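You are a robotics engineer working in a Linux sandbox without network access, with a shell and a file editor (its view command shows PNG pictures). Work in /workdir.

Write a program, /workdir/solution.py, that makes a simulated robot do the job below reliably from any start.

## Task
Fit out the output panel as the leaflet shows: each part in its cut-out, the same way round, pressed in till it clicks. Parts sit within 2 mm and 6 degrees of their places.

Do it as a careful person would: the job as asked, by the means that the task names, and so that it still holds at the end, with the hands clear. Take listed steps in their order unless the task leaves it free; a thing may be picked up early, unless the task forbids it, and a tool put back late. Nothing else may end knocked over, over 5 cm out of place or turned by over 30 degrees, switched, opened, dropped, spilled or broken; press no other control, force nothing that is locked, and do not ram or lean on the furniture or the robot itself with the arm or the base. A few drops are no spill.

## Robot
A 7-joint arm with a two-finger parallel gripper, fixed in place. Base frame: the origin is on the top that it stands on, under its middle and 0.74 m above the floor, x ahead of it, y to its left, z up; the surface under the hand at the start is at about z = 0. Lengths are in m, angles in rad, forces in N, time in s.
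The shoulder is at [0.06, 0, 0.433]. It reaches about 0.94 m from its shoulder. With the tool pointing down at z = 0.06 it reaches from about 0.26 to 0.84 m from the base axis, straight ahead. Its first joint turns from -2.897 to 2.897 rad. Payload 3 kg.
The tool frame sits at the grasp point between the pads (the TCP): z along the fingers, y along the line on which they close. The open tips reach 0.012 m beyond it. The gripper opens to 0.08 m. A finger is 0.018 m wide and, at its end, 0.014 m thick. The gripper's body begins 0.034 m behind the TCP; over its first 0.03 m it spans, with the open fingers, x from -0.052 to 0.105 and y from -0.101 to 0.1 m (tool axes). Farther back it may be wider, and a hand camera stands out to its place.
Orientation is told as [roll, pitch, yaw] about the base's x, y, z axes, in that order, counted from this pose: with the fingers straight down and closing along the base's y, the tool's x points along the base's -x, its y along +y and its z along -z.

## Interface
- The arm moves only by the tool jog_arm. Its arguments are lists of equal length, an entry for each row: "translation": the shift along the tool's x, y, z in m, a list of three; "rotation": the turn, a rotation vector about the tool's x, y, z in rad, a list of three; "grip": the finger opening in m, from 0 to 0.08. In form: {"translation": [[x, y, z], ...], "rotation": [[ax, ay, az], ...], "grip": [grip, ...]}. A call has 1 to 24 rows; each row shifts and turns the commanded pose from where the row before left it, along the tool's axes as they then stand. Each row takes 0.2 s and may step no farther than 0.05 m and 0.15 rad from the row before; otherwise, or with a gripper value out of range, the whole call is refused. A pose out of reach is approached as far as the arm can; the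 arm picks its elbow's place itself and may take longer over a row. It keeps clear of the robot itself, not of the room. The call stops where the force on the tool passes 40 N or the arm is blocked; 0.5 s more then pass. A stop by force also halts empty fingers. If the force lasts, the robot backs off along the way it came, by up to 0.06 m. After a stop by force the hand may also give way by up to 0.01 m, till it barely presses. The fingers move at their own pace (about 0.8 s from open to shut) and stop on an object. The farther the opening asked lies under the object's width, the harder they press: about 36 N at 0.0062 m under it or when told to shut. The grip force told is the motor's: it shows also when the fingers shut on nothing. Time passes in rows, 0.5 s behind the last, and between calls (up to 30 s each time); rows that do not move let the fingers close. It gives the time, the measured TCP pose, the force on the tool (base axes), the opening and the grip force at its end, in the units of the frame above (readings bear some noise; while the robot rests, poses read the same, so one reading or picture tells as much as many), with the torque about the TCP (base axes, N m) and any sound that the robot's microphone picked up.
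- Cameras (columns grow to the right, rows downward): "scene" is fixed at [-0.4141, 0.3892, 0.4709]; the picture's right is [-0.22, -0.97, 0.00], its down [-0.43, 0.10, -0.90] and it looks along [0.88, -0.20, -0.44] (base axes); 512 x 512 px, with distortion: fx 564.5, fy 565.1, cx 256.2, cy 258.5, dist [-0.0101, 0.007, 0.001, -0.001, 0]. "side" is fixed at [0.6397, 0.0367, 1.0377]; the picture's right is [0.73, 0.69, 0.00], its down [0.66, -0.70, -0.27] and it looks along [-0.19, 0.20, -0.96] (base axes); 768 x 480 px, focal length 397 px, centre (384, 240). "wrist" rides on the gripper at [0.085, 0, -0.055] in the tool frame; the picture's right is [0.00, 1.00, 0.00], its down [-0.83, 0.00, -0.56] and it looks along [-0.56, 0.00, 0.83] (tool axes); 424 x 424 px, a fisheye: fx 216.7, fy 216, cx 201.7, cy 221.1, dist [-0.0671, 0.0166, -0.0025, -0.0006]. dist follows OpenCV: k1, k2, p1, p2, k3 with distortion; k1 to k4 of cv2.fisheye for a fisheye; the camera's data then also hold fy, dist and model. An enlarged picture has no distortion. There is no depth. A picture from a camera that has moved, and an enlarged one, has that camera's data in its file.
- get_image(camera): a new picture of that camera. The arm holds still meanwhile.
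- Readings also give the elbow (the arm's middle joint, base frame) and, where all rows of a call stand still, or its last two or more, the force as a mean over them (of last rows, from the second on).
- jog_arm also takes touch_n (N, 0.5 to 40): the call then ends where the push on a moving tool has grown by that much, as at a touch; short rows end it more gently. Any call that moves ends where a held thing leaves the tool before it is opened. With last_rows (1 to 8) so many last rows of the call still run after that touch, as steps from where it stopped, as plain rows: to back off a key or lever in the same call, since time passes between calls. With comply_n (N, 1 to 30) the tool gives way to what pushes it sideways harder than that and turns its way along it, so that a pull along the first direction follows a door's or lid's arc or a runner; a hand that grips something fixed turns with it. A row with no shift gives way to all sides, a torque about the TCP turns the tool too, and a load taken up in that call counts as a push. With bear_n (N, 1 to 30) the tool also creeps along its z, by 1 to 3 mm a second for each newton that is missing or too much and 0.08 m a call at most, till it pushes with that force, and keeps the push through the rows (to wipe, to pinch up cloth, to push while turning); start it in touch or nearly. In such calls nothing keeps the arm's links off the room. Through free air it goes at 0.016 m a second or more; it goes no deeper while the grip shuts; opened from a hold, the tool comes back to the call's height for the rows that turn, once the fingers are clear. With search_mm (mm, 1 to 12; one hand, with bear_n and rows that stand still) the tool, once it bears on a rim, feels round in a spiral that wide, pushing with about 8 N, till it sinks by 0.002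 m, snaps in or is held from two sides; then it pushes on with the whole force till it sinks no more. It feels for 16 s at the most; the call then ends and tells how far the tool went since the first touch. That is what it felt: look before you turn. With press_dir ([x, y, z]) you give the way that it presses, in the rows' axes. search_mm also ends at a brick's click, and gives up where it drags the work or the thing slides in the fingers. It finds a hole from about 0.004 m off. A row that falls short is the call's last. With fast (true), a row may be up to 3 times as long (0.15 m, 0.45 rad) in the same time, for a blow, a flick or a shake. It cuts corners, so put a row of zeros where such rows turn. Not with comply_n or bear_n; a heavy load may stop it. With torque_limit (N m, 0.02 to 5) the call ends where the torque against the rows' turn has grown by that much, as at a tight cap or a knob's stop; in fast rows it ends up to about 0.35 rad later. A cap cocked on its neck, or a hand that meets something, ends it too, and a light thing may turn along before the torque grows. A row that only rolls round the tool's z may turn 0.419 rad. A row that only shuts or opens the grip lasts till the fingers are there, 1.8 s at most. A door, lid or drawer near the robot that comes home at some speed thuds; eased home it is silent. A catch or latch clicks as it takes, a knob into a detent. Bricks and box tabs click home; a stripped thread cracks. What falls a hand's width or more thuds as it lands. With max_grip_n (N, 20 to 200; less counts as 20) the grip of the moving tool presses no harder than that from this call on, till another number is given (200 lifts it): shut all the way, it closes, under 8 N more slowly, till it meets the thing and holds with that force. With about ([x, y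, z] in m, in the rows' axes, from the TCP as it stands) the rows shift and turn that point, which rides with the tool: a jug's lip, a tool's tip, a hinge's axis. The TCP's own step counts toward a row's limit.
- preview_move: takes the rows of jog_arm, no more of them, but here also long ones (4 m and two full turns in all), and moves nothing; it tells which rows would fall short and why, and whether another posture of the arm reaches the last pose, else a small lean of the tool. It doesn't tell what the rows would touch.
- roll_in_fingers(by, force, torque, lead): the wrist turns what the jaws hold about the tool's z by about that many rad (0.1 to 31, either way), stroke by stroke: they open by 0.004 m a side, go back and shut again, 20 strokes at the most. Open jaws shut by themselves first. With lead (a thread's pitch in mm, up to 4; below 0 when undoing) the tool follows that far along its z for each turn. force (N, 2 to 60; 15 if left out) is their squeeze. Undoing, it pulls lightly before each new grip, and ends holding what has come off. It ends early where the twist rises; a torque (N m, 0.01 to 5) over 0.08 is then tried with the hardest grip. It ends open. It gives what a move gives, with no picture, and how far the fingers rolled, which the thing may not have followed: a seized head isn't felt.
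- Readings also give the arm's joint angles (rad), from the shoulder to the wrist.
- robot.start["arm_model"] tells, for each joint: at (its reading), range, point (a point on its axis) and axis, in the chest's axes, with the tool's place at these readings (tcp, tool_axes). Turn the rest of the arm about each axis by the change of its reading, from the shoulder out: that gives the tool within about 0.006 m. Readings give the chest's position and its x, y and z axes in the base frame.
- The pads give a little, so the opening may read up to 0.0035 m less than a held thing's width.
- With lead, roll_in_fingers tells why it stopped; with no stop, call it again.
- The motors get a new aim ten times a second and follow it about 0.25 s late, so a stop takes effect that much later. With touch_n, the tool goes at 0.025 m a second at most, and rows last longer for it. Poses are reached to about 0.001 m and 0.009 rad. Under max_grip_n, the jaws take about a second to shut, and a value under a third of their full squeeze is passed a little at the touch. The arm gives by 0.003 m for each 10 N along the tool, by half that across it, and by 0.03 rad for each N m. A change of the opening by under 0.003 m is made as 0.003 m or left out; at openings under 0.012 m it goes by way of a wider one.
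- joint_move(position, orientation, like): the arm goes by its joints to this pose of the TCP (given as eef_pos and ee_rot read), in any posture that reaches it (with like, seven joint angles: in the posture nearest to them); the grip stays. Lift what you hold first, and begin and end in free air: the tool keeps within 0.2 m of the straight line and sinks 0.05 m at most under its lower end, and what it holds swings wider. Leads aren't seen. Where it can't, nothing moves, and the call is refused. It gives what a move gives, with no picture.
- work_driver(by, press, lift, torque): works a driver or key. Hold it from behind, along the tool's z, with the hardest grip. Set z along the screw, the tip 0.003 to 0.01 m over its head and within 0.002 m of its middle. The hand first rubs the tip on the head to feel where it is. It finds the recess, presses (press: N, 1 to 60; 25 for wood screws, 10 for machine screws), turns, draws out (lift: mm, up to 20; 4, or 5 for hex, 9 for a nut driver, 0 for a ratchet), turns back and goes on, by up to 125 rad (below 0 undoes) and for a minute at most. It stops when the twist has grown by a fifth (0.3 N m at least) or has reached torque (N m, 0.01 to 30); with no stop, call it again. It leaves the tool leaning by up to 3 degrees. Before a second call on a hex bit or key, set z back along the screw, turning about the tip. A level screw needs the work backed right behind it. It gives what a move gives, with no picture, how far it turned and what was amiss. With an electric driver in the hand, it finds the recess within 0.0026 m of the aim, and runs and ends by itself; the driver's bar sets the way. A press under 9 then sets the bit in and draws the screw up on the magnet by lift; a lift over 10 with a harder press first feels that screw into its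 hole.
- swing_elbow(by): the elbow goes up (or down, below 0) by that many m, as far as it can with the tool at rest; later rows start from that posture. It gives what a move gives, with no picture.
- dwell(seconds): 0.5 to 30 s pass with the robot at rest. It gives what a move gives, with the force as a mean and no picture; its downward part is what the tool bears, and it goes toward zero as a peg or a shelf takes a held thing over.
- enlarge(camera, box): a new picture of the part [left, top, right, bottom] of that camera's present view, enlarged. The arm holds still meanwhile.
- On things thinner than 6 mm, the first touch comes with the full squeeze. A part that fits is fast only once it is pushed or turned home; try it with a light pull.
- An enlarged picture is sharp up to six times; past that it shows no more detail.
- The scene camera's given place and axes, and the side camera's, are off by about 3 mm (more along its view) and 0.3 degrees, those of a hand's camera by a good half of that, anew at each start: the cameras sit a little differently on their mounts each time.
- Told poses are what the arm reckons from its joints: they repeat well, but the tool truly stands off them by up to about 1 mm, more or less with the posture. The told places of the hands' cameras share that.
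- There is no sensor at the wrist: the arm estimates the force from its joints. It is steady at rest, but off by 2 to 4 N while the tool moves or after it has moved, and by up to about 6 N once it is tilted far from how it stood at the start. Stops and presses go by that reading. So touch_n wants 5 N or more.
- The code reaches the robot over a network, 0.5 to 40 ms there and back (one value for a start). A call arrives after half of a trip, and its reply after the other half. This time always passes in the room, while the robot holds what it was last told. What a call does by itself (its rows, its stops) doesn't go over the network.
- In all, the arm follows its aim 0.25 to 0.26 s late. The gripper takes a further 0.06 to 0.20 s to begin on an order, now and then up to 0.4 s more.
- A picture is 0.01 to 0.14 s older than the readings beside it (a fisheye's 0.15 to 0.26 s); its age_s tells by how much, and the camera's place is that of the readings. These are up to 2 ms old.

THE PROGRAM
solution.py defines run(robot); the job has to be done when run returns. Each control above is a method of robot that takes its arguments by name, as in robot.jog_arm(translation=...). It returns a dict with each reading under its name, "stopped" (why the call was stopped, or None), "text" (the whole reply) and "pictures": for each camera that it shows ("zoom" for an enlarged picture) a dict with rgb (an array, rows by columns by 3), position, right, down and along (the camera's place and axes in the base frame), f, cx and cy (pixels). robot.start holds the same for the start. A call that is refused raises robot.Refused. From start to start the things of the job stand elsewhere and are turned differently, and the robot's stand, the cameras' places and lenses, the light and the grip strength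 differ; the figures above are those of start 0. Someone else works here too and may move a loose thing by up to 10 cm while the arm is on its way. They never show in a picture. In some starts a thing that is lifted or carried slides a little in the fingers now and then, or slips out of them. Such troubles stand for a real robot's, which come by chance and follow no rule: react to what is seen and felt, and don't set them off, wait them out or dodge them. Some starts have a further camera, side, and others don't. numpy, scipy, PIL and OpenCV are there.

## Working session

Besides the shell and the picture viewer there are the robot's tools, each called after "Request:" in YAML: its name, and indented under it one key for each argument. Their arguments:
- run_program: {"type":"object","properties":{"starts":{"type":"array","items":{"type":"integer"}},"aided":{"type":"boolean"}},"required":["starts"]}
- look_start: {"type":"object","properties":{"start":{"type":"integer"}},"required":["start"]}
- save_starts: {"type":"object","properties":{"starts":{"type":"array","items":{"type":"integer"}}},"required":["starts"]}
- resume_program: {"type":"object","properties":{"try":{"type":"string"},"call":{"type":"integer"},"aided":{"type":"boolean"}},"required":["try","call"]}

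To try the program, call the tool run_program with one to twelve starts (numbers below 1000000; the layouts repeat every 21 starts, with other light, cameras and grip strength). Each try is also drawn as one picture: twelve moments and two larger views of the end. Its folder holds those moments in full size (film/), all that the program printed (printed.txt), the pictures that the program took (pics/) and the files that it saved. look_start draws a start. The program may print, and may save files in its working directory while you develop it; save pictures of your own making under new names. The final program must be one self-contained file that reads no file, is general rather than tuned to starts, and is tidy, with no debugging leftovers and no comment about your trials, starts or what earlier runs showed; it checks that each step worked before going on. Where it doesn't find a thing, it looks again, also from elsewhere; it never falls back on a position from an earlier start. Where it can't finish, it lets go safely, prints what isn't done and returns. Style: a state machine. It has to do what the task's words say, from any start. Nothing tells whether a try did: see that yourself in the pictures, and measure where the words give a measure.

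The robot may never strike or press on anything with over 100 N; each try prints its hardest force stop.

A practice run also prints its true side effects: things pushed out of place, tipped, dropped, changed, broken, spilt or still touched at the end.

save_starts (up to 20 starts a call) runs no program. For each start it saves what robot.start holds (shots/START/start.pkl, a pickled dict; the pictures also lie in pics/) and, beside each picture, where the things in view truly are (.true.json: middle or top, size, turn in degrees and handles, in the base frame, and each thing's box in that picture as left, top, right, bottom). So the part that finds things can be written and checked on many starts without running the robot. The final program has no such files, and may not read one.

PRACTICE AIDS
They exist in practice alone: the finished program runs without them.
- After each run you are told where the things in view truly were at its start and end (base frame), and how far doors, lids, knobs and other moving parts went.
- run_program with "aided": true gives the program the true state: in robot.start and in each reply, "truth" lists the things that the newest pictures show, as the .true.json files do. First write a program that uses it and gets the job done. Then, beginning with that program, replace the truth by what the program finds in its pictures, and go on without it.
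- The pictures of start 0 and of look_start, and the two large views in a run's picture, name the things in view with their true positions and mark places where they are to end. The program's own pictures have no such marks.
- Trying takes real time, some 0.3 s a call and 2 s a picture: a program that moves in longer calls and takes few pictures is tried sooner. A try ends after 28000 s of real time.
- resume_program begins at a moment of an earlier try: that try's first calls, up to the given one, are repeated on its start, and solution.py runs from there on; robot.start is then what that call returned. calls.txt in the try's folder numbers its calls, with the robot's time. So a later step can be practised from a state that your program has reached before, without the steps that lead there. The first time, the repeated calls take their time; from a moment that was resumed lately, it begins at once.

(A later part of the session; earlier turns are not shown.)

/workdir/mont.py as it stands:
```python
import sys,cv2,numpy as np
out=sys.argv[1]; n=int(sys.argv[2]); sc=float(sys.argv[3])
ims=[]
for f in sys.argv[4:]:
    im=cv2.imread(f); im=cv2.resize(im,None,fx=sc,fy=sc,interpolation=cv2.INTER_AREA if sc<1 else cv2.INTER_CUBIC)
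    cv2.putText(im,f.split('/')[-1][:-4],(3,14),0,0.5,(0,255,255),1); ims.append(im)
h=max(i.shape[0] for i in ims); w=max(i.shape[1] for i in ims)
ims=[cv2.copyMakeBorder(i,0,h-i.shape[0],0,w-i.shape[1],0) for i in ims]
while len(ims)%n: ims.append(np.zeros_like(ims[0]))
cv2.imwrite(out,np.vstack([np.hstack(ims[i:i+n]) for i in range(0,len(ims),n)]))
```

View /workdir/v/m.png

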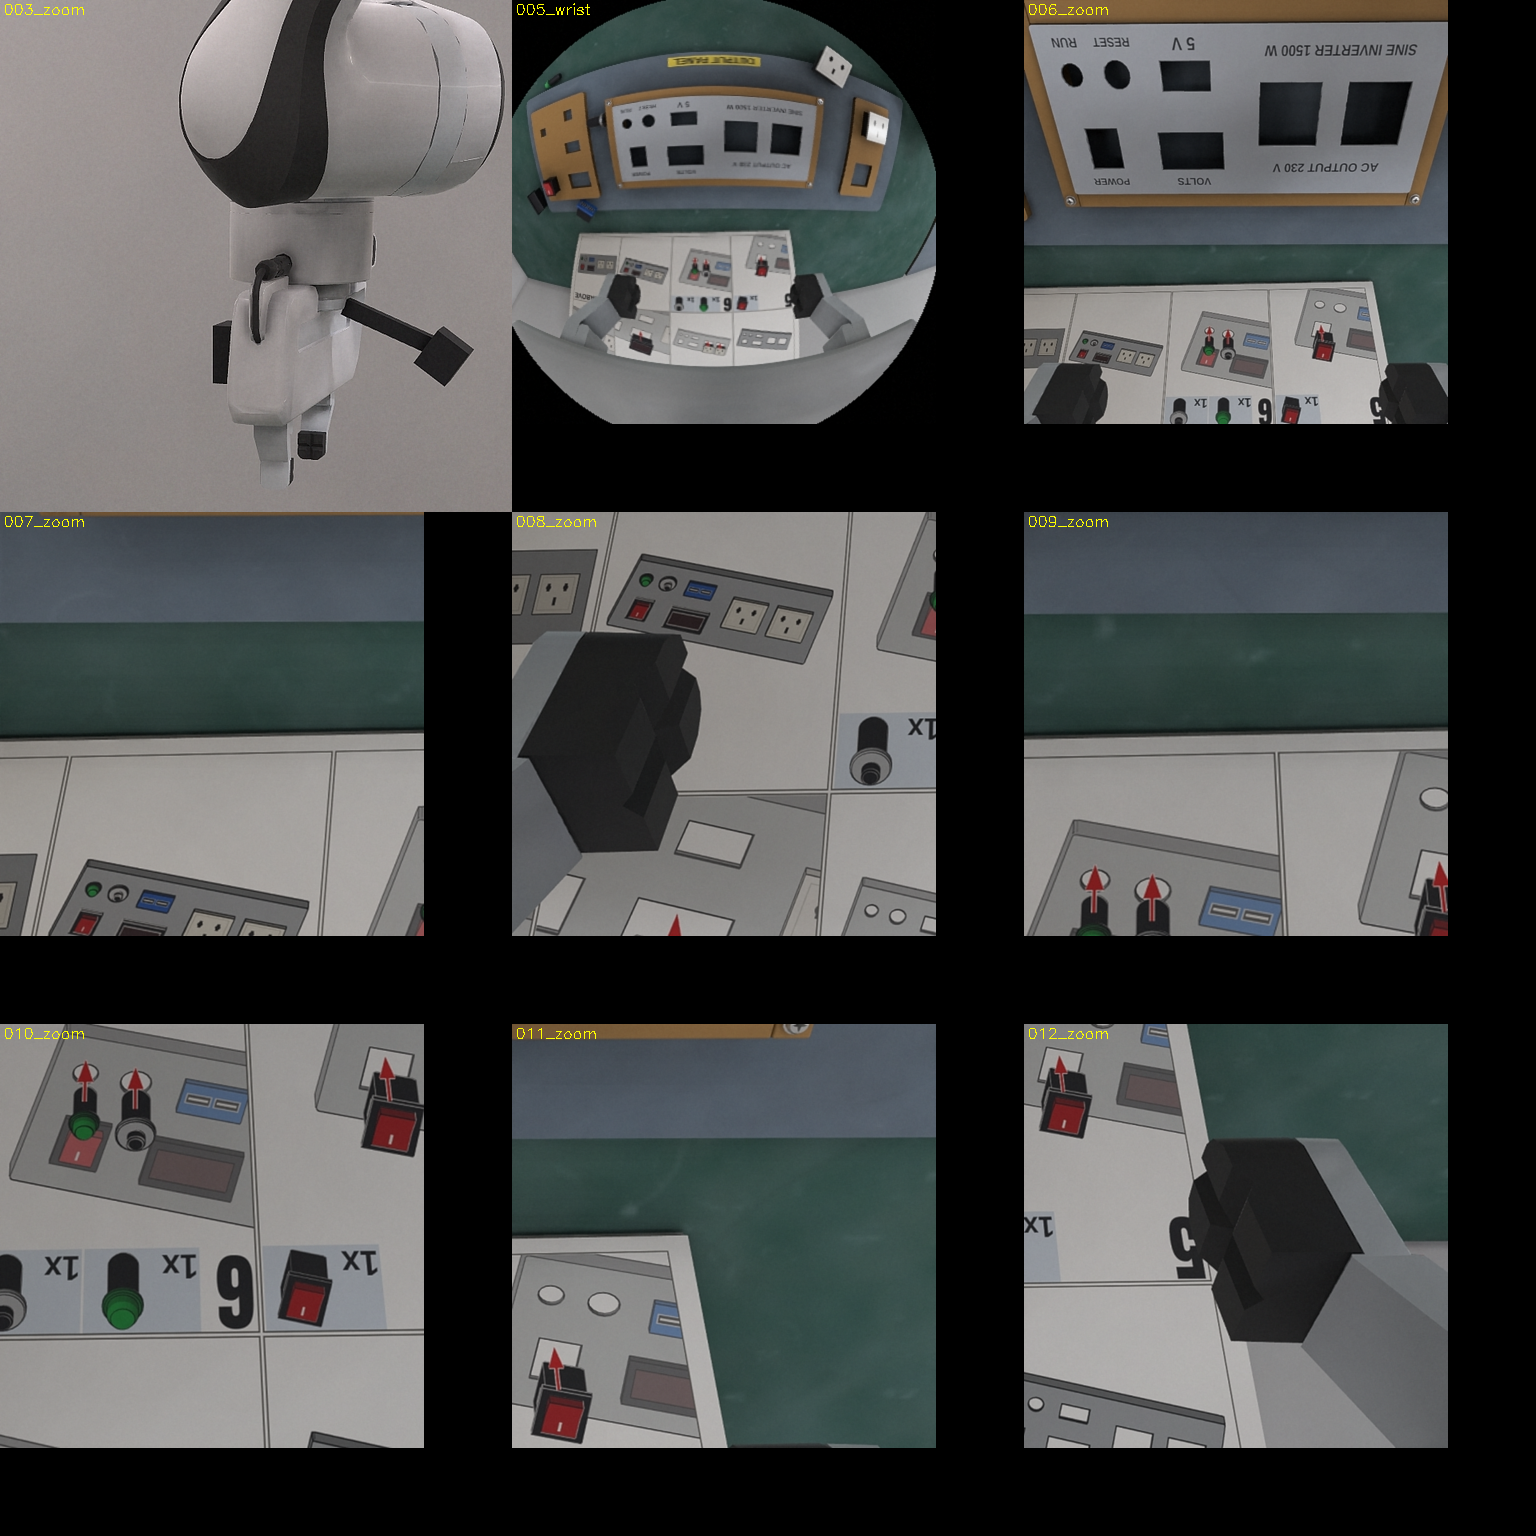

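```bash
cd /workdir; mkdir -p dev; cat > dev/xlib.py <<'EOF'
import numpy as np, cv2, pickle, time
from scipy.spatial.transform import Rotation as Rot
R0=np.diag([-1.,1,-1])
def rz(a): return Rot.from_euler('z',a).as_matrix()
def ry(a): return Rot.from_euler('y',a).as_matrix()
def rx(a): return Rot.from_euler('x',a).as_matrix()
def pose(r): return np.array(r['eef_pos']), Rot.from_euler('xyz',r['ee_rot']).as_matrix()@R0
def camR(p): 
    R=np.array([p['right'],p['down'],p['along']]).T
    u,_,v=np.linalg.svd(R); return u@v
def project(p,X):
    c=(np.atleast_2d(X)-p['position'])@camR(p)
    if p.get('model')=='fisheye':
        r=np.hypot(c[:,0],c[:,1]); t=np.arctan2(r,c[:,2]); k=p['dist']
        d=t*(1+k[0]*t**2+k[1]*t**4+k[2]*t**6+k[3]*t**8)/np.maximum(r,1e-9)
        return np.c_[p['f']*c[:,0]*d+p['cx'],p['fy']*c[:,1]*d+p['cy']]
    return np.c_[p['f']*c[:,0]/c[:,2]+p['cx'],p['f']*c[:,1]/c[:,2]+p['cy']]
def ray(p,uv):
    uv=np.atleast_2d(uv).astype(float)
    d=np.c_[(uv[:,0]-p['cx'])/p['f'],(uv[:,1]-p['cy'])/p['f'],np.ones(len(uv))]
    return d@camR(p).T
CAMP=np.array([0.085,0,-0.055]); a=0.5633; b=0.8262
CAMR=np.array([[0,1,0],[-b,0,-a],[-a,0,b]]).T
class B:
    def __init__(s,robot):
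        s.robot=robot; s.r=robot.start; s.g=0.08; s.log=[]; s.cp,s.cR=pose(s.r); s.fish=robot.start['pictures']['wrist']
    def rows(s,p,R,p0=None,Ra=None,step=0.04):
        if p0 is None: p0,Ra=s.cp,s.cR
        rv=Rot.from_matrix(Ra.T@R).as_rotvec()
        n=int(max(1,np.ceil(np.linalg.norm(p-p0)/step),np.ceil(np.linalg.norm(rv)/0.14)))
        T=[];Q=[]
        for i in range(n):
            T.append((Ra.T@((p-p0)/n)).tolist());Q.append((rv/n).tolist());Ra=Ra@Rot.from_rotvec(rv/n).as_matrix()
        return T,Q
    def go(s,p,R,g=None,step=0.04,**kw):
        if g is not None: s.g=g
        p=np.array(p,float)
        s.cp,s.cR=pose(s.r)
        T,Q=s.rows(p,R,step=step)
        for i in range(0,len(T),24):
            s.r=s.robot.jog_arm(translation=T[i:i+24],rotation=Q[i:i+24],grip=[s.g]*len(T[i:i+24]),**kw)
            if s.r['stopped']: print('STOP',s.r['stopped']); break
        s.cp,s.cR=p,R
        q,Rq=pose(s.r)
        print('go',np.round(p,4),'err mm',np.round((q-p)*1e3,1),np.round(Rot.from_matrix(Rq@R.T).as_rotvec(),3),s.r['wrist_force'],s.r['joint angles'])
    def settle(s,t=0.5): s.r=s.robot.dwell(seconds=t)
    def zoom(s,cam,box,tag=None):
        r=s.robot.enlarge(camera=cam,box=[int(round(x)) for x in box])
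        p=r['pictures']['zoom']; p['tag']=tag; p['cam']=cam; p['reading']={k:v for k,v in s.r.items() if k not in('pictures',)}; p['truth']=r.get('truth')
        s.log.append(p); return p
    def wrist(s):
        p,R=pose(s.r); Rc=R@CAMR
        f=dict(s.fish); f.update(position=p+R@CAMP,right=Rc[:,0],down=Rc[:,1],along=Rc[:,2]); return f
    def look(s,X,rad,tag=None,cam='wrist'):
        f=s.wrist() if cam=='wrist' else s.robot.start['pictures'][cam]
        H,W=f['rgb'].shape[:2]
        u=project(f,X)[0]; h=max(rad/np.linalg.norm(X-f['position'])*f['f'],20)
        return s.zoom(cam,[max(0,u[0]-h),max(0,u[1]-h),min(W,u[0]+h),min(H,u[1]+h)],tag)
    def save(s): pickle.dump(s.log,open('log.pkl','wb'))
EOF
cat > solution.py <<'EOF'
import sys; sys.path.insert(0,'/workdir/dev')
from xlib import *
def run(robot):
    b=B(robot)
    T=robot.start['truth']
    pan=[t for t in T if t['name']=='output panel'][0]
    c=np.array(pan['centre'])*[1,1,0]; yaw=np.radians(pan['yaw']); P=lambda x,y,z:c+rz(yaw)@np.array([x,y,z])
    # small-step behaviour
    def raw(t,q=(0,0,0),n=1):
        r=robot.jog_arm(translation=[list(t)]*n,rotation=[list(q)]*n,grip=[0.08]*n); b.r=r
        print('raw',t,q,r['time_s'],r['eef_pos'],r['ee_rot'],r['wrist_force'])
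    raw((0.03,0,0)); raw((0,0,0)); raw((0,0,0)); b.settle(); print(b.r['text'])
    for i in range(4): raw((0.0003,0,0))
    for i in range(4): raw((-0.0003,0,0))
    for i in range(3): raw((0,0.0003,0))
    for i in range(3): raw((0,0,0),(0,0,0.003))
    for i in range(3): raw((0,0,0),(0,0,-0.003))
    t=time.time()
    r=robot.preview_move(translation=[[-0.6,0,0.2]],rotation=[[0,0,0]],grip=[0.08]); print(time.time()-t,r)
    r=robot.preview_move(translation=[[-0.1,0,0.2]],rotation=[[0,0,0]],grip=[0.08]); print(time.time()-t,r)
    # panel from several places
    for k,(x,y,z,a,pit) in enumerate([(0,0.03,0.2,90,0),(0,0.03,0.17,45,-15),(0.05,0,0.15,0,0),(0.0,0,0.17,0,25),(0.03,-0.03,0.15,-45,0),(0.0,-0.08,0.2,-90,0),(0,-0.08,0.15,-90,20)]):
        b.go(P(x,y,z),rz(yaw+np.radians(a))@R0@ry(np.radians(pit))); b.settle()
        b.look(P(0,0,0.048),0.13,('panel',k))
        for xx in (-0.085,-0.03,0.035,0.095): b.look(P(xx,0,0.048),0.05,('panel',k))
        b.look(P(-0.25,0,0.02),0.10,('trayL',k)); b.look(P(0.25,0,0.02),0.11,('trayR',k))
        b.look(P(0.05,0.26,0.13),0.2,('leaf',k))
        tp,_=pose(b.r)
        b.look(tp+[0,0,0.06],0.14,('hand',k),'scene')
    b.save()
EOF
```

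```text
(no output)
```

Request:
run_program:
  starts: [4]
  aided: true

```text
start 4: the program ran to its end; ended at 38 s after 100 calls; force stops 0; side effects: none; picture: runs/004_start4/film.png
truly, at the start (base frame, m): mains outlet middle [0.296, -0.054, 0.028], turned -67.0 degrees; mains outlet middle [0.283, 0.064, 0.028], turned -45.0 degrees; volt meter middle [0.815, -0.278, 0.014], turned -115.0 degrees; charging module middle [0.736, -0.162, 0.024], turned -82.0 degrees; rocker switch middle [0.735, -0.247, 0.031], turned -45.0 degrees; reset breaker middle [0.582, -0.224, 0.024], turned -134.0 degrees; pilot lamp middle [0.585, -0.364, 0.008], turned -126.0 degrees; output panel middle [0.491, -0.081, 0.042], turned -45.0 degrees; output panel pallet middle [0.491, -0.081, 0.023], turned -45.0 degrees
truly, at the end (base frame, m): mains outlet middle [0.296, -0.054, 0.028], turned -67.0 degrees; mains outlet middle [0.283, 0.064, 0.028], turned -45.0 degrees; volt meter middle [0.815, -0.278, 0.014], turned -115.0 degrees; charging module middle [0.736, -0.162, 0.024], turned -82.0 degrees; rocker switch middle [0.735, -0.247, 0.031], turned -45.0 degrees; reset breaker middle [0.582, -0.224, 0.024], turned -134.0 degrees; pilot lamp middle [0.585, -0.364, 0.008], turned -126.0 degrees; output panel middle [0.491, -0.081, 0.042], turned -45.0 degrees; output panel pallet middle [0.491, -0.081, 0.023], turned -45.0 degrees; panel leaflet middle [0.734, 0.06, 0.133], turned -44.0 degrees
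-45.0, 'tilt': 0, 'foot_top_z': [0.0, 0.045]}], 'pictures': {}}
0.4898996353149414 {'stopped': None, 'text': 'every row is in reach', 'every row is in reach': '', 'truth': [{'name': 'mains outlet', 'centre': [0.296, -0.054, 0.028], 'size': [0.046, 0.046, 0.028], 'yaw': -67.0, 'tilt': 0, 'foot_top_z': [0.014, 0.042]}, {'name': 'mains outlet', 'centre': [0.283, 0.064, 0.028], 'size': [0.046, 0.046, 0.028], 'yaw': -45.0, 'tilt': 0, 'foot_top_z': [0.014, 0.042]}, {'name': 'volt meter', 'centre': [0.815, -0.278, 0.014], 'size': [0.05, 0.031, 0.026], 'yaw': -115.0, 'tilt': 83, 'foot_top_z': [-0.003, 0.031]}, {'name': 'charging module', 'centre': [0.736, -0.162, 0.024], 'size': [0.036, 0.022, 0.03], 'yaw': -82.0, 'tilt': 84, 'foot_top_z': [0.011, 0.036]}, {'name': 'rocker switch', 'centre': [0.735, -0.247, 0.031], 'size': [0.026, 0.032, 0.033], 'yaw': -45.0, 'tilt': 0, 'foot_top_z': [0.014, 0.047]}, {'name': 'reset breaker', 'centre': [0.582, -0.224, 0.024], 'size': [0.022, 0.021, 0.039], 'yaw': -134.0, 'tilt': 84, 'foot_top_z': [0.011, 0.036]}, {'name': 'pilot lamp', 'centre': [0.585, -0.364, 0.008], 'size': [0.017, 0.017, 0.034], 'yaw': -126.0, 'tilt': 85, 'foot_top_z': [-0.006, 0.021]}, {'name': 'output panel', 'centre': [0.491, -0.081, 0.042], 'size': [0.256, 0.108, 0.012], 'yaw': -45.0, 'tilt': 0, 'foot_top_z': [0.036, 0.048]}, {'name': 'output panel pallet', 'centre': [0.491, -0.081, 0.023], 'size': [0.68, 0.24, 0.045], 'yaw': -45.0, 'tilt': 0, 'foot_top_z': [0.0, 0.045]}], 'pictures': {}}
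go [ 0.5122 -0.0598  0.2   ] err mm [-0.9  1.1  0.4] [-0.002  0.004 -0.   ] [-1.1, 0.3, -1.4] [-0.356, 0.194, 0.211, 2.545, -0.105, 0.412, -0.84]
go [ 0.5122 -0.0598  0.17  ] err mm [-0.  -0.3 -0.2] [-0.002 -0.001  0.002] [0.4, -2.3, 1.8] [-0.274, 0.298, 0.162, 2.67, 0.182, -0.089, -0.311]
go [ 0.5264 -0.1164  0.15  ] err mm [0.5 0.4 0.1] [0. 0. 0.] [0.4, 0.4, -0.4] [0.075, 0.4, -0.269, 2.431, 0.318, 0.339, 0.312]
go [ 0.491 -0.081  0.17 ] err mm [-0.3 -0.2  0.5] [0.005 0.002 0.003] [0.8, -1.2, 1.2] [-0.033, 0.37, -0.213, 2.309, 0.384, 0.897, 0.23]
go [ 0.491  -0.1234  0.15  ] err mm [-0.4 -0.5 -0.3] [-0.001  0.    -0.007] [-0.6, 0.6, -1.4] [0.185, 0.363, -0.38, 2.529, 0.452, 0.302, 0.969]
go [ 0.4344 -0.1376  0.2   ] err mm [0.1 0.5 0. ] [ 0.004 -0.004 -0.002] [2.4, -0.7, -2.5] [0.482, 0.11, -0.784, 2.724, 0.246, 0.346, 1.831]
go [ 0.4344 -0.1376  0.15  ] err mm [-0.1 -0.1  0.3] [-0.007 -0.002 -0.002] [-0.2, -1.8, -1.0] [-0.044, 0.272, -0.255, 2.621, 1.372, 0.374, 0.75]
```

```bash
cd /workdir; cut -c1-420 runs/004_start4/printed.txt | head -40; python3 mont.py v/m.png 4 1 runs/004_start4/pics/0{26,27,28,29,30,31,32,33}_*.png runs/004_start4/pics/0{48,49,50,51}_*.png
```

```text
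raw (0.03, 0, 0) (0, 0, 0) 0.8 [0.3538, -0.2655, 0.2788] [0.0, -0.002, 0.0] [0.9, -0.4, -0.7]
raw (0, 0, 0) (0, 0, 0) 1.5 [0.354, -0.2656, 0.2789] [0.0, 0.0, -0.002] [0.8, -0.4, -0.7]
raw (0, 0, 0) (0, 0, 0) 2.2 [0.354, -0.2656, 0.2789] [0.0, 0.0, -0.002] [0.9, -0.4, -0.7]
time_s: 3.3
eef_pos: [0.354, -0.2656, 0.2789]
ee_rot: [0.0, 0.0, -0.002]
wrist_force: [0.9, -0.4, -0.7]
mean force: [0.87, -0.37, -0.69]
wrist_torque: [0.19, 0.15, 0.05]
opening: 0.08
grasp_force: 0.1
joint angles: [-0.698, -0.178, -0.038, 2.726, -0.012, 0.593, -0.726]
elbow: [0.0768, -0.0191, 0.7591]
chest position: [0.0001, 0.0, 0.4328]
chest axes: [[1.0, 0.0, 0.0], [0.0, 1.0, 0.0], [0.0, 0.0, 1.0]]
raw (0.0003, 0, 0) (0, 0, 0) 4.0 [0.353, -0.2662, 0.279] [0.0, 0.0, 0.0] [1.0, -1.3, 0.0]
raw (0.0003, 0, 0) (0, 0, 0) 4.8 [0.3531, -0.2661, 0.279] [0.0, 0.0, 0.0] [0.9, -1.4, -0.1]
raw (0.0003, 0, 0) (0, 0, 0) 5.5 [0.3531, -0.2661, 0.279] [0.0, 0.0, 0.0] [1.0, -1.3, 0.0]
raw (0.0003, 0, 0) (0, 0, 0) 6.2 [0.3531, -0.2661, 0.279] [0.0, 0.0, 0.0] [0.9, -1.4, 0.0]
raw (-0.0003, 0, 0) (0, 0, 0) 7.0 [0.3531, -0.2661, 0.279] [0.0, 0.0, 0.0] [0.9, -1.3, 0.0]
raw (-0.0003, 0, 0) (0, 0, 0) 7.7 [0.3531, -0.2661, 0.279] [0.0, 0.0, 0.0] [0.9, -1.3, 0.0]
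raw (-0.0003, 0, 0) (0, 0, 0) 8.5 [0.3531, -0.2661, 0.279] [0.0, 0.0, 0.0] [0.9, -1.3, 0.0]
raw (-0.0003, 0, 0) (0, 0, 0) 9.2 [0.3531, -0.2661, 0.279] [0.0, 0.0, 0.0] [0.9, -1.4, 0.0]
raw (0, 0.0003, 0) (0, 0, 0) 9.9 [0.3542, -0.2656, 0.2788] [0.0, 0.0, 0.0] [0.2, -1.2, -0.3]
raw (0, 0.0003, 0) (0, 0, 0) 10.7 [0.3542, -0.2656, 0.2788] [0.0, 0.0, 0.0] [0.2, -1.3, -0.3]
raw (0, 0.0003, 0) (0, 0, 0) 11.4 [0.3542, -0.2656, 0.2788] [0.0, 0.0, 0.0] [0.2, -1.3, -0.3]
raw (0, 0, 0) (0, 0, 0.003) 12.2 [0.3542, -0.2656, 0.2788] [0.0, 0.0, 0.0] [0.2, -1.2, -0.3]
raw (0, 0, 0) (0, 0, 0.003) 12.9 [0.3542, -0.2656, 0.2788] [0.0, 0.0, -0.011] [0.8, -1.2, 0.1]
raw (0, 0, 0) (0, 0, 0.003) 13.7 [0.3542, -0.2656, 0.2788] [0.0, 0.0, -0.011] [0.7, -1.2, 0.1]
raw (0, 0, 0) (0, 0, -0.003) 14.4 [0.3542, -0.2656, 0.2788] [0.0, 0.0, -0.011] [0.7, -1.2, 0.0]
raw (0, 0, 0) (0, 0, -0.003) 15.1 [0.3542, -0.2656, 0.2788] [0.0, 0.0, 0.0] [1.4, -1.2, -0.5]
raw (0, 0, 0) (0, 0, -0.003) 15.9 [0.3542, -0.2656, 0.2788] [0.0, 0.0, -0.002] [1.4, -1.3, -0.5]
0.42975306510925293 {'stopped': None, 'text': 'would fall short: row 1 (row 1: the arm is stretched; short by 0.146 m and 0.0 rad; no clear posture reaches the last pose from here)', 'would fall short': 'row 1 (row 1: the arm is stretched; short by 0.146 m and 0.0 rad; no clear posture reaches the last pose from here)', 'truth': [{'name': 'mains outlet', 'centre': [0.296, -0.054, 0.028], 'size': [0.046, 0.046, 0.028]
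0.4898996353149414 {'stopped': None, 'text': 'every row is in reach', 'every row is in reach': '', 'truth': [{'name': 'mains outlet', 'centre': [0.296, -0.054, 0.028], 'size': [0.046, 0.046, 0.028], 'yaw': -67.0, 'tilt': 0, 'foot_top_z': [0.014, 0.042]}, {'name': 'mains outlet', 'centre': [0.283, 0.064, 0.028], 'size': [0.046, 0.046, 0.028], 'yaw': -45.0, 'tilt': 0, 'foot_top_z': [0.014, 0.042]}, {'name': 'volt meter
go [ 0.5122 -0.0598  0.2   ] err mm [-0.9  1.1  0.4] [-0.002  0.004 -0.   ] [-1.1, 0.3, -1.4] [-0.356, 0.194, 0.211, 2.545, -0.105, 0.412, -0.84]
go [ 0.5122 -0.0598  0.17  ] err mm [-0.  -0.3 -0.2] [-0.002 -0.001  0.002] [0.4, -2.3, 1.8] [-0.274, 0.298, 0.162, 2.67, 0.182, -0.089, -0.311]
go [ 0.5264 -0.1164  0.15  ] err mm [0.5 0.4 0.1] [0. 0. 0.] [0.4, 0.4, -0.4] [0.075, 0.4, -0.269, 2.431, 0.318, 0.339, 0.312]
go [ 0.491 -0.081  0.17 ] err mm [-0.3 -0.2  0.5] [0.005 0.002 0.003] [0.8, -1.2, 1.2] [-0.033, 0.37, -0.213, 2.309, 0.384, 0.897, 0.23]
go [ 0.491  -0.1234  0.15  ] err mm [-0.4 -0.5 -0.3] [-0.001  0.    -0.007] [-0.6, 0.6, -1.4] [0.185, 0.363, -0.38, 2.529, 0.452, 0.302, 0.969]
go [ 0.4344 -0.1376  0.2   ] err mm [0.1 0.5 0. ] [ 0.004 -0.004 -0.002] [2.4, -0.7, -2.5] [0.482, 0.11, -0.784, 2.724, 0.246, 0.346, 1.831]
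[ WARN:0@0.006] global loadsave.cpp:275 findDecoder imread_('runs/004_start4/pics/026_*.png'): can't open/read file: check file path/integrity
Traceback (most recent call last):
  File "/workdir/mont.py", line 5, in <module>
    im=cv2.imread(f); im=cv2.resize(im,None,fx=sc,fy=sc,interpolation=cv2.INTER_AREA if sc<1 else cv2.INTER_CUBIC)
                         ~~~~~~~~~~^^^^^^^^^^^^^^^^^^^^^^^^^^^^^^^^^^^^^^^^^^^^^^^^^^^^^^^^^^^^^^^^^^^^^^^^^^^^^^^
cv2.error: OpenCV(4.12.0) /io/opencv/modules/imgproc/src/resize.cpp:4208: error: (-215:Assertion failed) !ssize.empty() in function 'resize'
```

View /workdir/v/m.png

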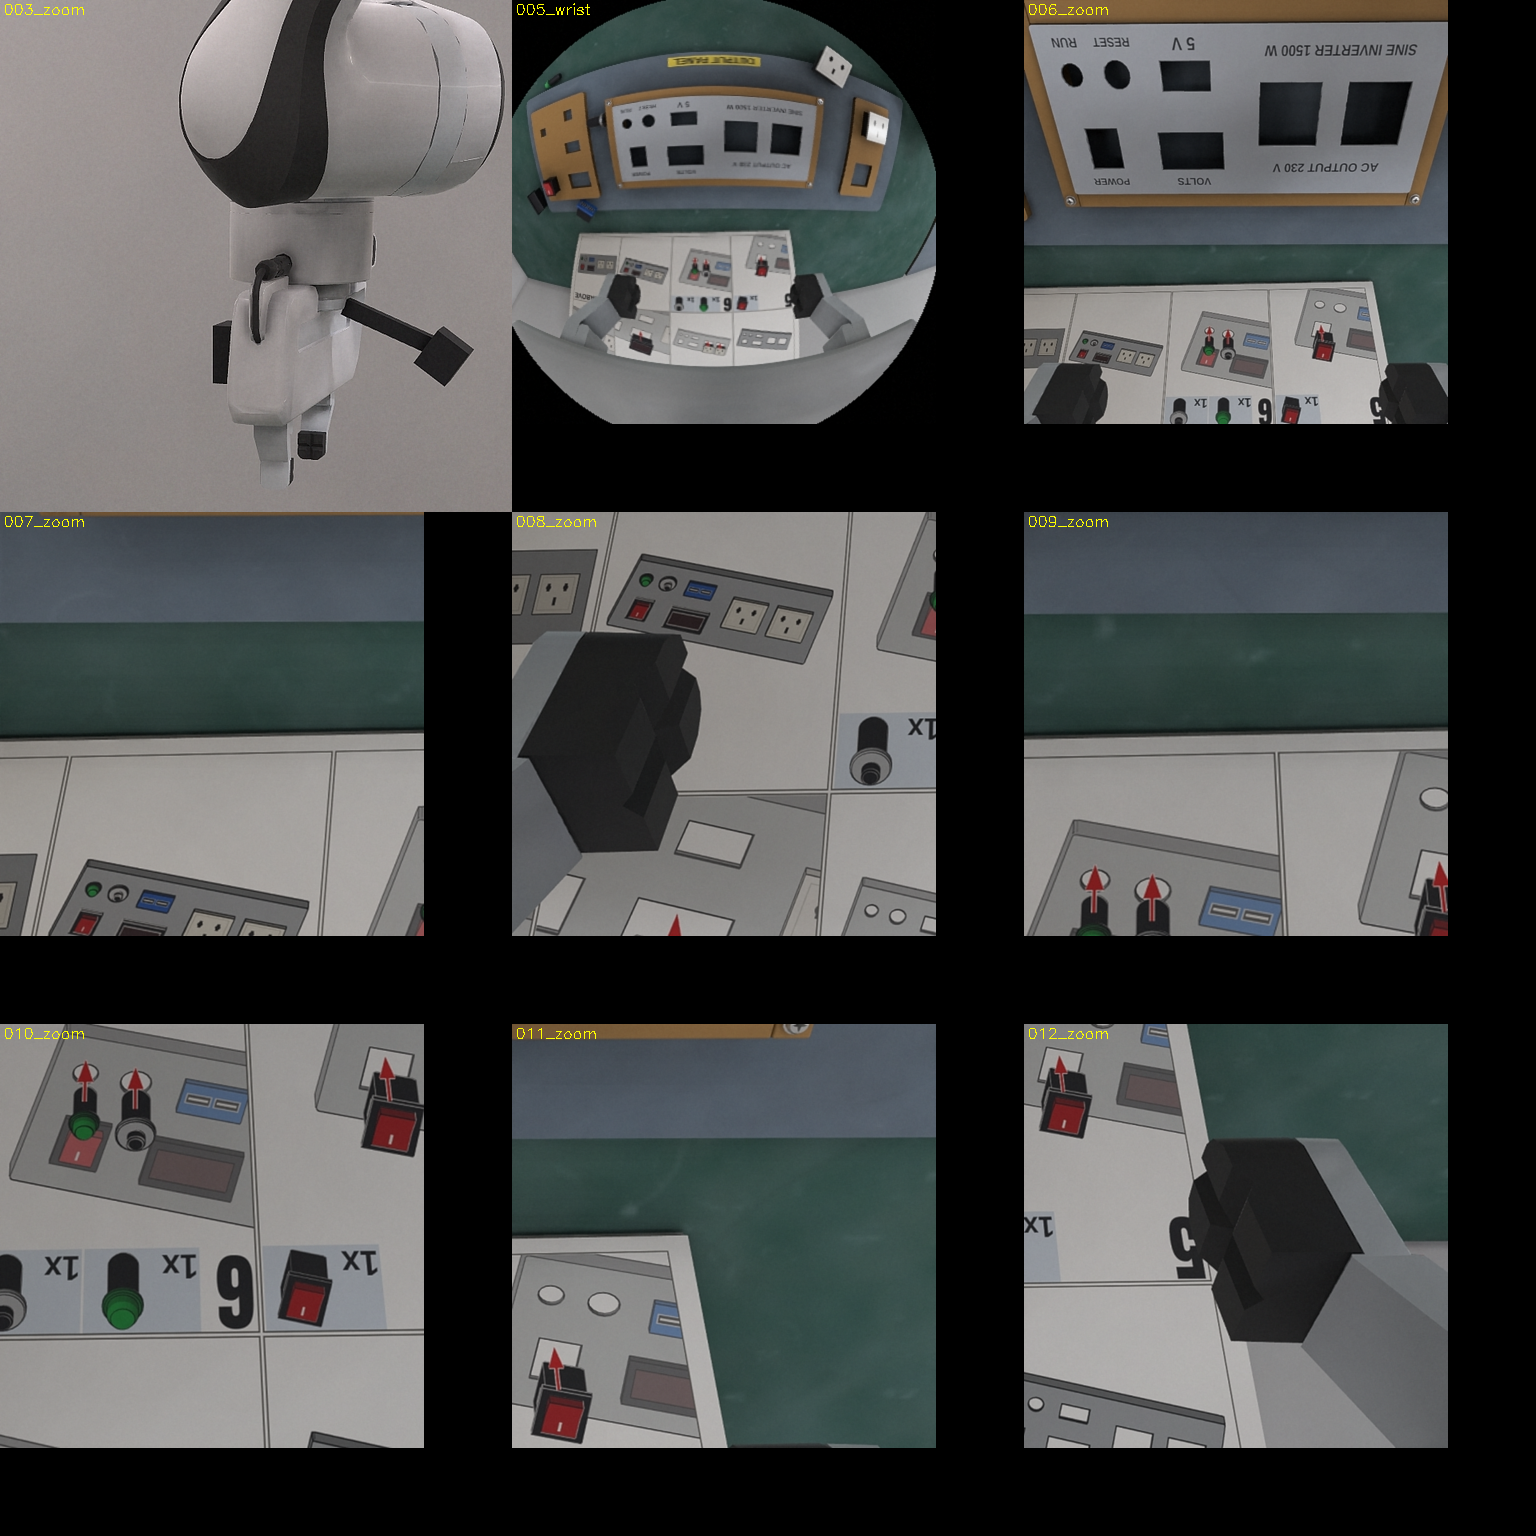

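```bash
cd /workdir; cat > dev/show.py <<'EOF'
import sys,cv2,numpy as np,pickle
def mont(ims,n,out='/workdir/v/m.png',sc=1,labels=None):
    o=[]
    for i,im in enumerate(ims):
        im=np.ascontiguousarray(im[:,:,::-1]) if im.ndim==3 else cv2.cvtColor(im,cv2.COLOR_GRAY2BGR)
        if sc!=1: im=cv2.resize(im,None,fx=sc,fy=sc,interpolation=cv2.INTER_AREA if sc<1 else cv2.INTER_CUBIC)
        if labels is not None: cv2.putText(im,str(labels[i]),(3,14),0,0.5,(0,255,255),1)
        o.append(im)
    h=max(i.shape[0] for i in o); w=max(i.shape[1] for i in o)
    o=[cv2.copyMakeBorder(i,0,h-i.shape[0],0,w-i.shape[1],0) for i in o]
    while len(o)%n: o.append(np.zeros_like(o[0]))
    cv2.imwrite(out,np.vstack([np.hstack(o[i:i+n]) for i in range(0,len(o),n)]))
if __name__=='__main__':
    L=pickle.load(open(sys.argv[1],'rb')); idx=eval(sys.argv[2])
    mont([L[i]['rgb'] for i in idx],int(sys.argv[3]),sc=float(sys.argv[4]) if len(sys.argv)>4 else 1,labels=[f"{i} {L[i].get('tag')}" for i in idx])
EOF
python3 dev/show.py runs/004_start4/log.pkl "[18,19,20,21,22,14,15,24,45,46,48,49]" 4
```

```text
(no output)
```

View /workdir/v/m.png

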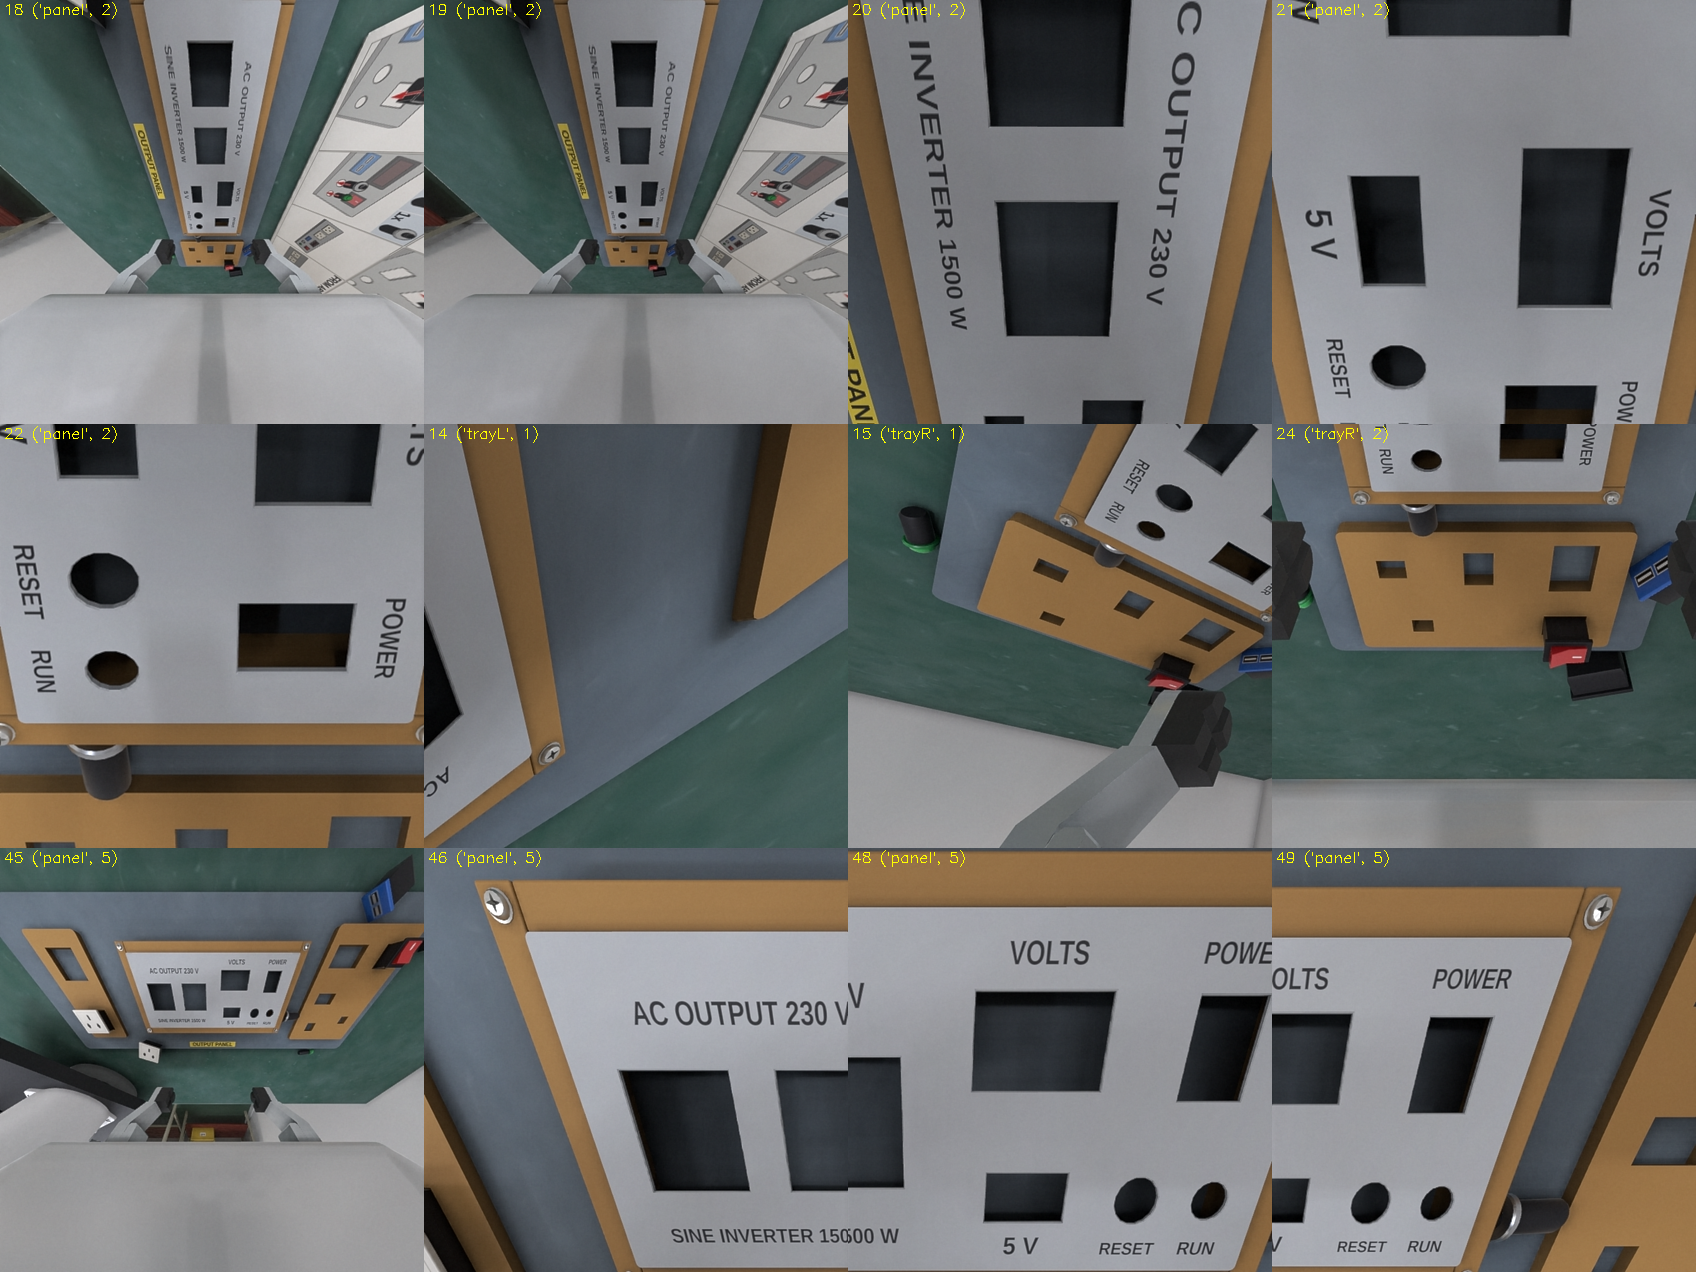

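```bash
cd /workdir; cat > dev/ortho.py <<'EOF'
import sys; sys.path.insert(0,'/workdir/dev')
from xlib import *
from show import mont
def ortho(p,T,xr,yr,z,res,grid=None):
    R,c=T
    xs=np.arange(xr[0],xr[1],res); ys=np.arange(yr[1],yr[0],-res)
    X,Y=np.meshgrid(xs,ys); P=np.c_[X.ravel(),Y.ravel(),np.full(X.size,z)]@R.T+c
    if p.get('model')=='radial':
        q=(P-p['position'])@camR(p); uv,_=cv2.projectPoints(q,np.zeros(3),np.zeros(3),np.array([[p['f'],0,p['cx']],[0,p['fy'],p['cy']],[0,0,1]]),p['dist']); uv=uv[:,0]
    else: uv=project(p,P)
    uv=uv-0.5
    im=cv2.remap(p['rgb'],uv[:,0].reshape(X.shape).astype(np.float32),uv[:,1].reshape(X.shape).astype(np.float32),cv2.INTER_LINEAR)
    if grid:
        for x in np.arange(np.ceil(xr[0]/grid)*grid,xr[1],grid):
            u=int(round((x-xr[0])/res)); im[:,u:u+1]=im[:,u:u+1]//2+np.array([127,127,0],np.uint8); cv2.putText(im,f'{x*1e3:.0f}',(u+2,10),0,0.35,(255,255,0),1)
        for y in np.arange(np.ceil(yr[0]/grid)*grid,yr[1],grid):
            v=int(round((yr[1]-y)/res)); im[v:v+1]=im[v:v+1]//2+np.array([127,127,0],np.uint8); cv2.putText(im,f'{y*1e3:.0f}',(2,v-2),0,0.35,(255,255,0),1)
    return im
if __name__=='__main__':
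    L=pickle.load(open('runs/004_start4/log.pkl','rb'))
    T=(rz(np.radians(-45)),np.array([0.491,-0.081,0]))
    a=ortho(L[0],T,(-0.15,0.15),(-0.075,0.075),0.048,0.0002,0.02)
    b=ortho(L[24],T,(0.13,0.36),(-0.13,0.13),0.022,0.0004,0.02)
    c=ortho(L[45],T,(-0.36,-0.13),(-0.13,0.13),0.022,0.0004,0.02)
    bc=np.hstack([c,b]); bc=cv2.copyMakeBorder(bc,0,0,0,a.shape[1]-bc.shape[1],0)
    mont([np.vstack([a,bc])],1)
EOF
python3 dev/ortho.py
```

```text
(no output)
```

View /workdir/v/m.png

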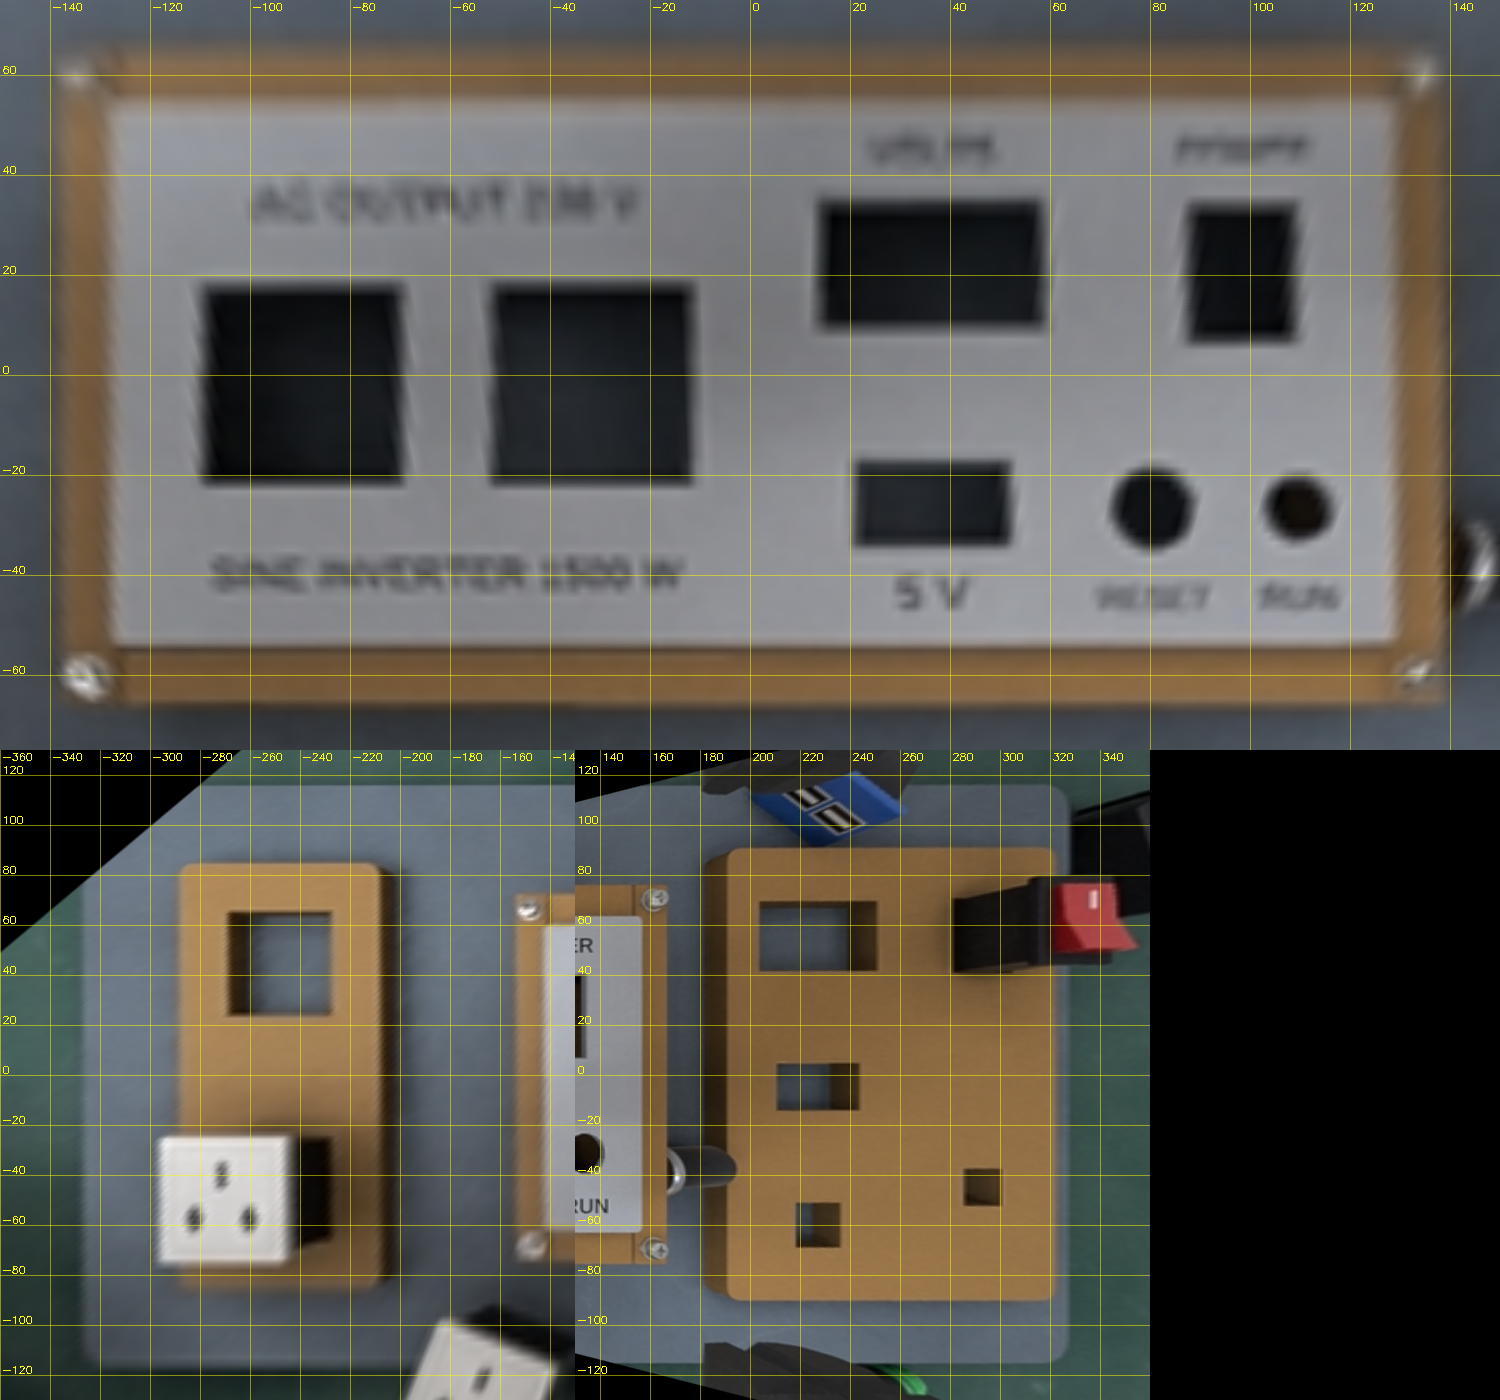

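```bash
cd /workdir; cat > solution.py <<'EOF'
import sys; sys.path.insert(0,'/workdir/dev')
from xlib import *
def run(robot):
    b=B(robot)
    T=robot.start['truth']
    b.go(np.array(b.cp)*[1,1,0]+[0,0,0.3],R0)
    pan=[t for t in T if t['name']=='output panel'][0]
    c=np.array(pan['centre'])*[1,1,0]; yaw=np.radians(pan['yaw']); P=lambda x,y,z:c+rz(yaw)@np.array([x,y,z])
    # hand seen by the scene camera
    sc=robot.start['pictures']['scene']
    h=P(0,-0.05,0.25)
    d=h-sc['position']; az=np.arctan2(d[1],d[0])
    for a,g in ((90,0.08),(90,0.0),(0,0.08),(0,0.0),(0,0.04)):
        aa=(az+np.radians(a)+np.pi/2)%np.pi-np.pi/2
        b.go(h,rz(aa)@R0,g); b.settle(1)
        b.look(h+[0,0,0.06],0.14,('hand',a,g),'scene'); b.look(h+[0,0,0.02],0.06,('hand',a,g),'scene')
        b.look(h,0.05,('pad',a,g)); print(b.r['opening'])
    b.g=0.08
    b.go(P(0,0,0.22),rz(yaw+np.pi/2)@R0); b.settle()
    b.look(P(0.0,0.27,0.13),0.2,'leaf')
    lf=[t for t in b.log[-1]['truth'] if t['name']=='panel leaflet']
    if lf:
        lc=np.array(lf[0]['centre'])*[1,1,0]; ly=np.radians(lf[0]['yaw'])
        b.go(lc+rz(ly)@[0.1,-0.17,0.2],rz(ly+np.pi/2)@R0); b.settle()
        b.look(lc+rz(ly)@[0.153,-0.065,0.045],0.05,'above')
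    b.go(P(0,0,0.2),rz(yaw)@R0)
    for k,(x,y,z,a,pit) in enumerate([(0.0,0,0.13,0,0),(0.12,0,0.13,0,0),(0.03,-0.03,0.13,60,0),(0.03,-0.05,0.13,-60,0),(-0.08,0.03,0.13,90,0),(-0.08,-0.08,0.13,-80,0)]):
        b.go(P(x,y,z),rz(yaw+np.radians(a))@R0@ry(np.radians(pit))); b.settle()
        f=b.wrist()
        for xx,yy in ((-0.085,0),(-0.03,0),(0.035,0),(0.095,0)):
            if np.linalg.norm(project(f,P(xx,yy,0.048))[0]-[202,221])<130: b.look(P(xx,yy,0.048),0.04,('panel',k))
    b.go(P(0,0,0.2),rz(yaw)@R0)
    for t in T:
        if 'panel' in t['name']: continue
        X=np.array(t['centre']); az=np.arctan2(X[1],X[0]-0.06); r=np.hypot(X[0]-0.06,X[1])
        if r<0.3: continue
        for a,back,z in ((0,0.0,0.11),(-60,0.02,0.10),(60,0.02,0.11),(0,-0.05,0.11)):
            R=rz(az+np.radians(a))@R0
            p=X*[1,1,0]+[0,0,z]+R[:,0]*back
            if np.hypot(p[0]-0.06,p[1])>0.76: p[:2]=[0.06,0]+(p[:2]-[0.06,0])*0.76/np.hypot(p[0]-0.06,p[1])
            q=rz(-yaw)@(p-c)
            if q[1]>0.1: p=P(q[0],0.1,z)
            b.go(p,R); b.settle()
            b.look(X,0.033,(t['name'],a))
    b.save()
EOF
```

```text
(no output)
```

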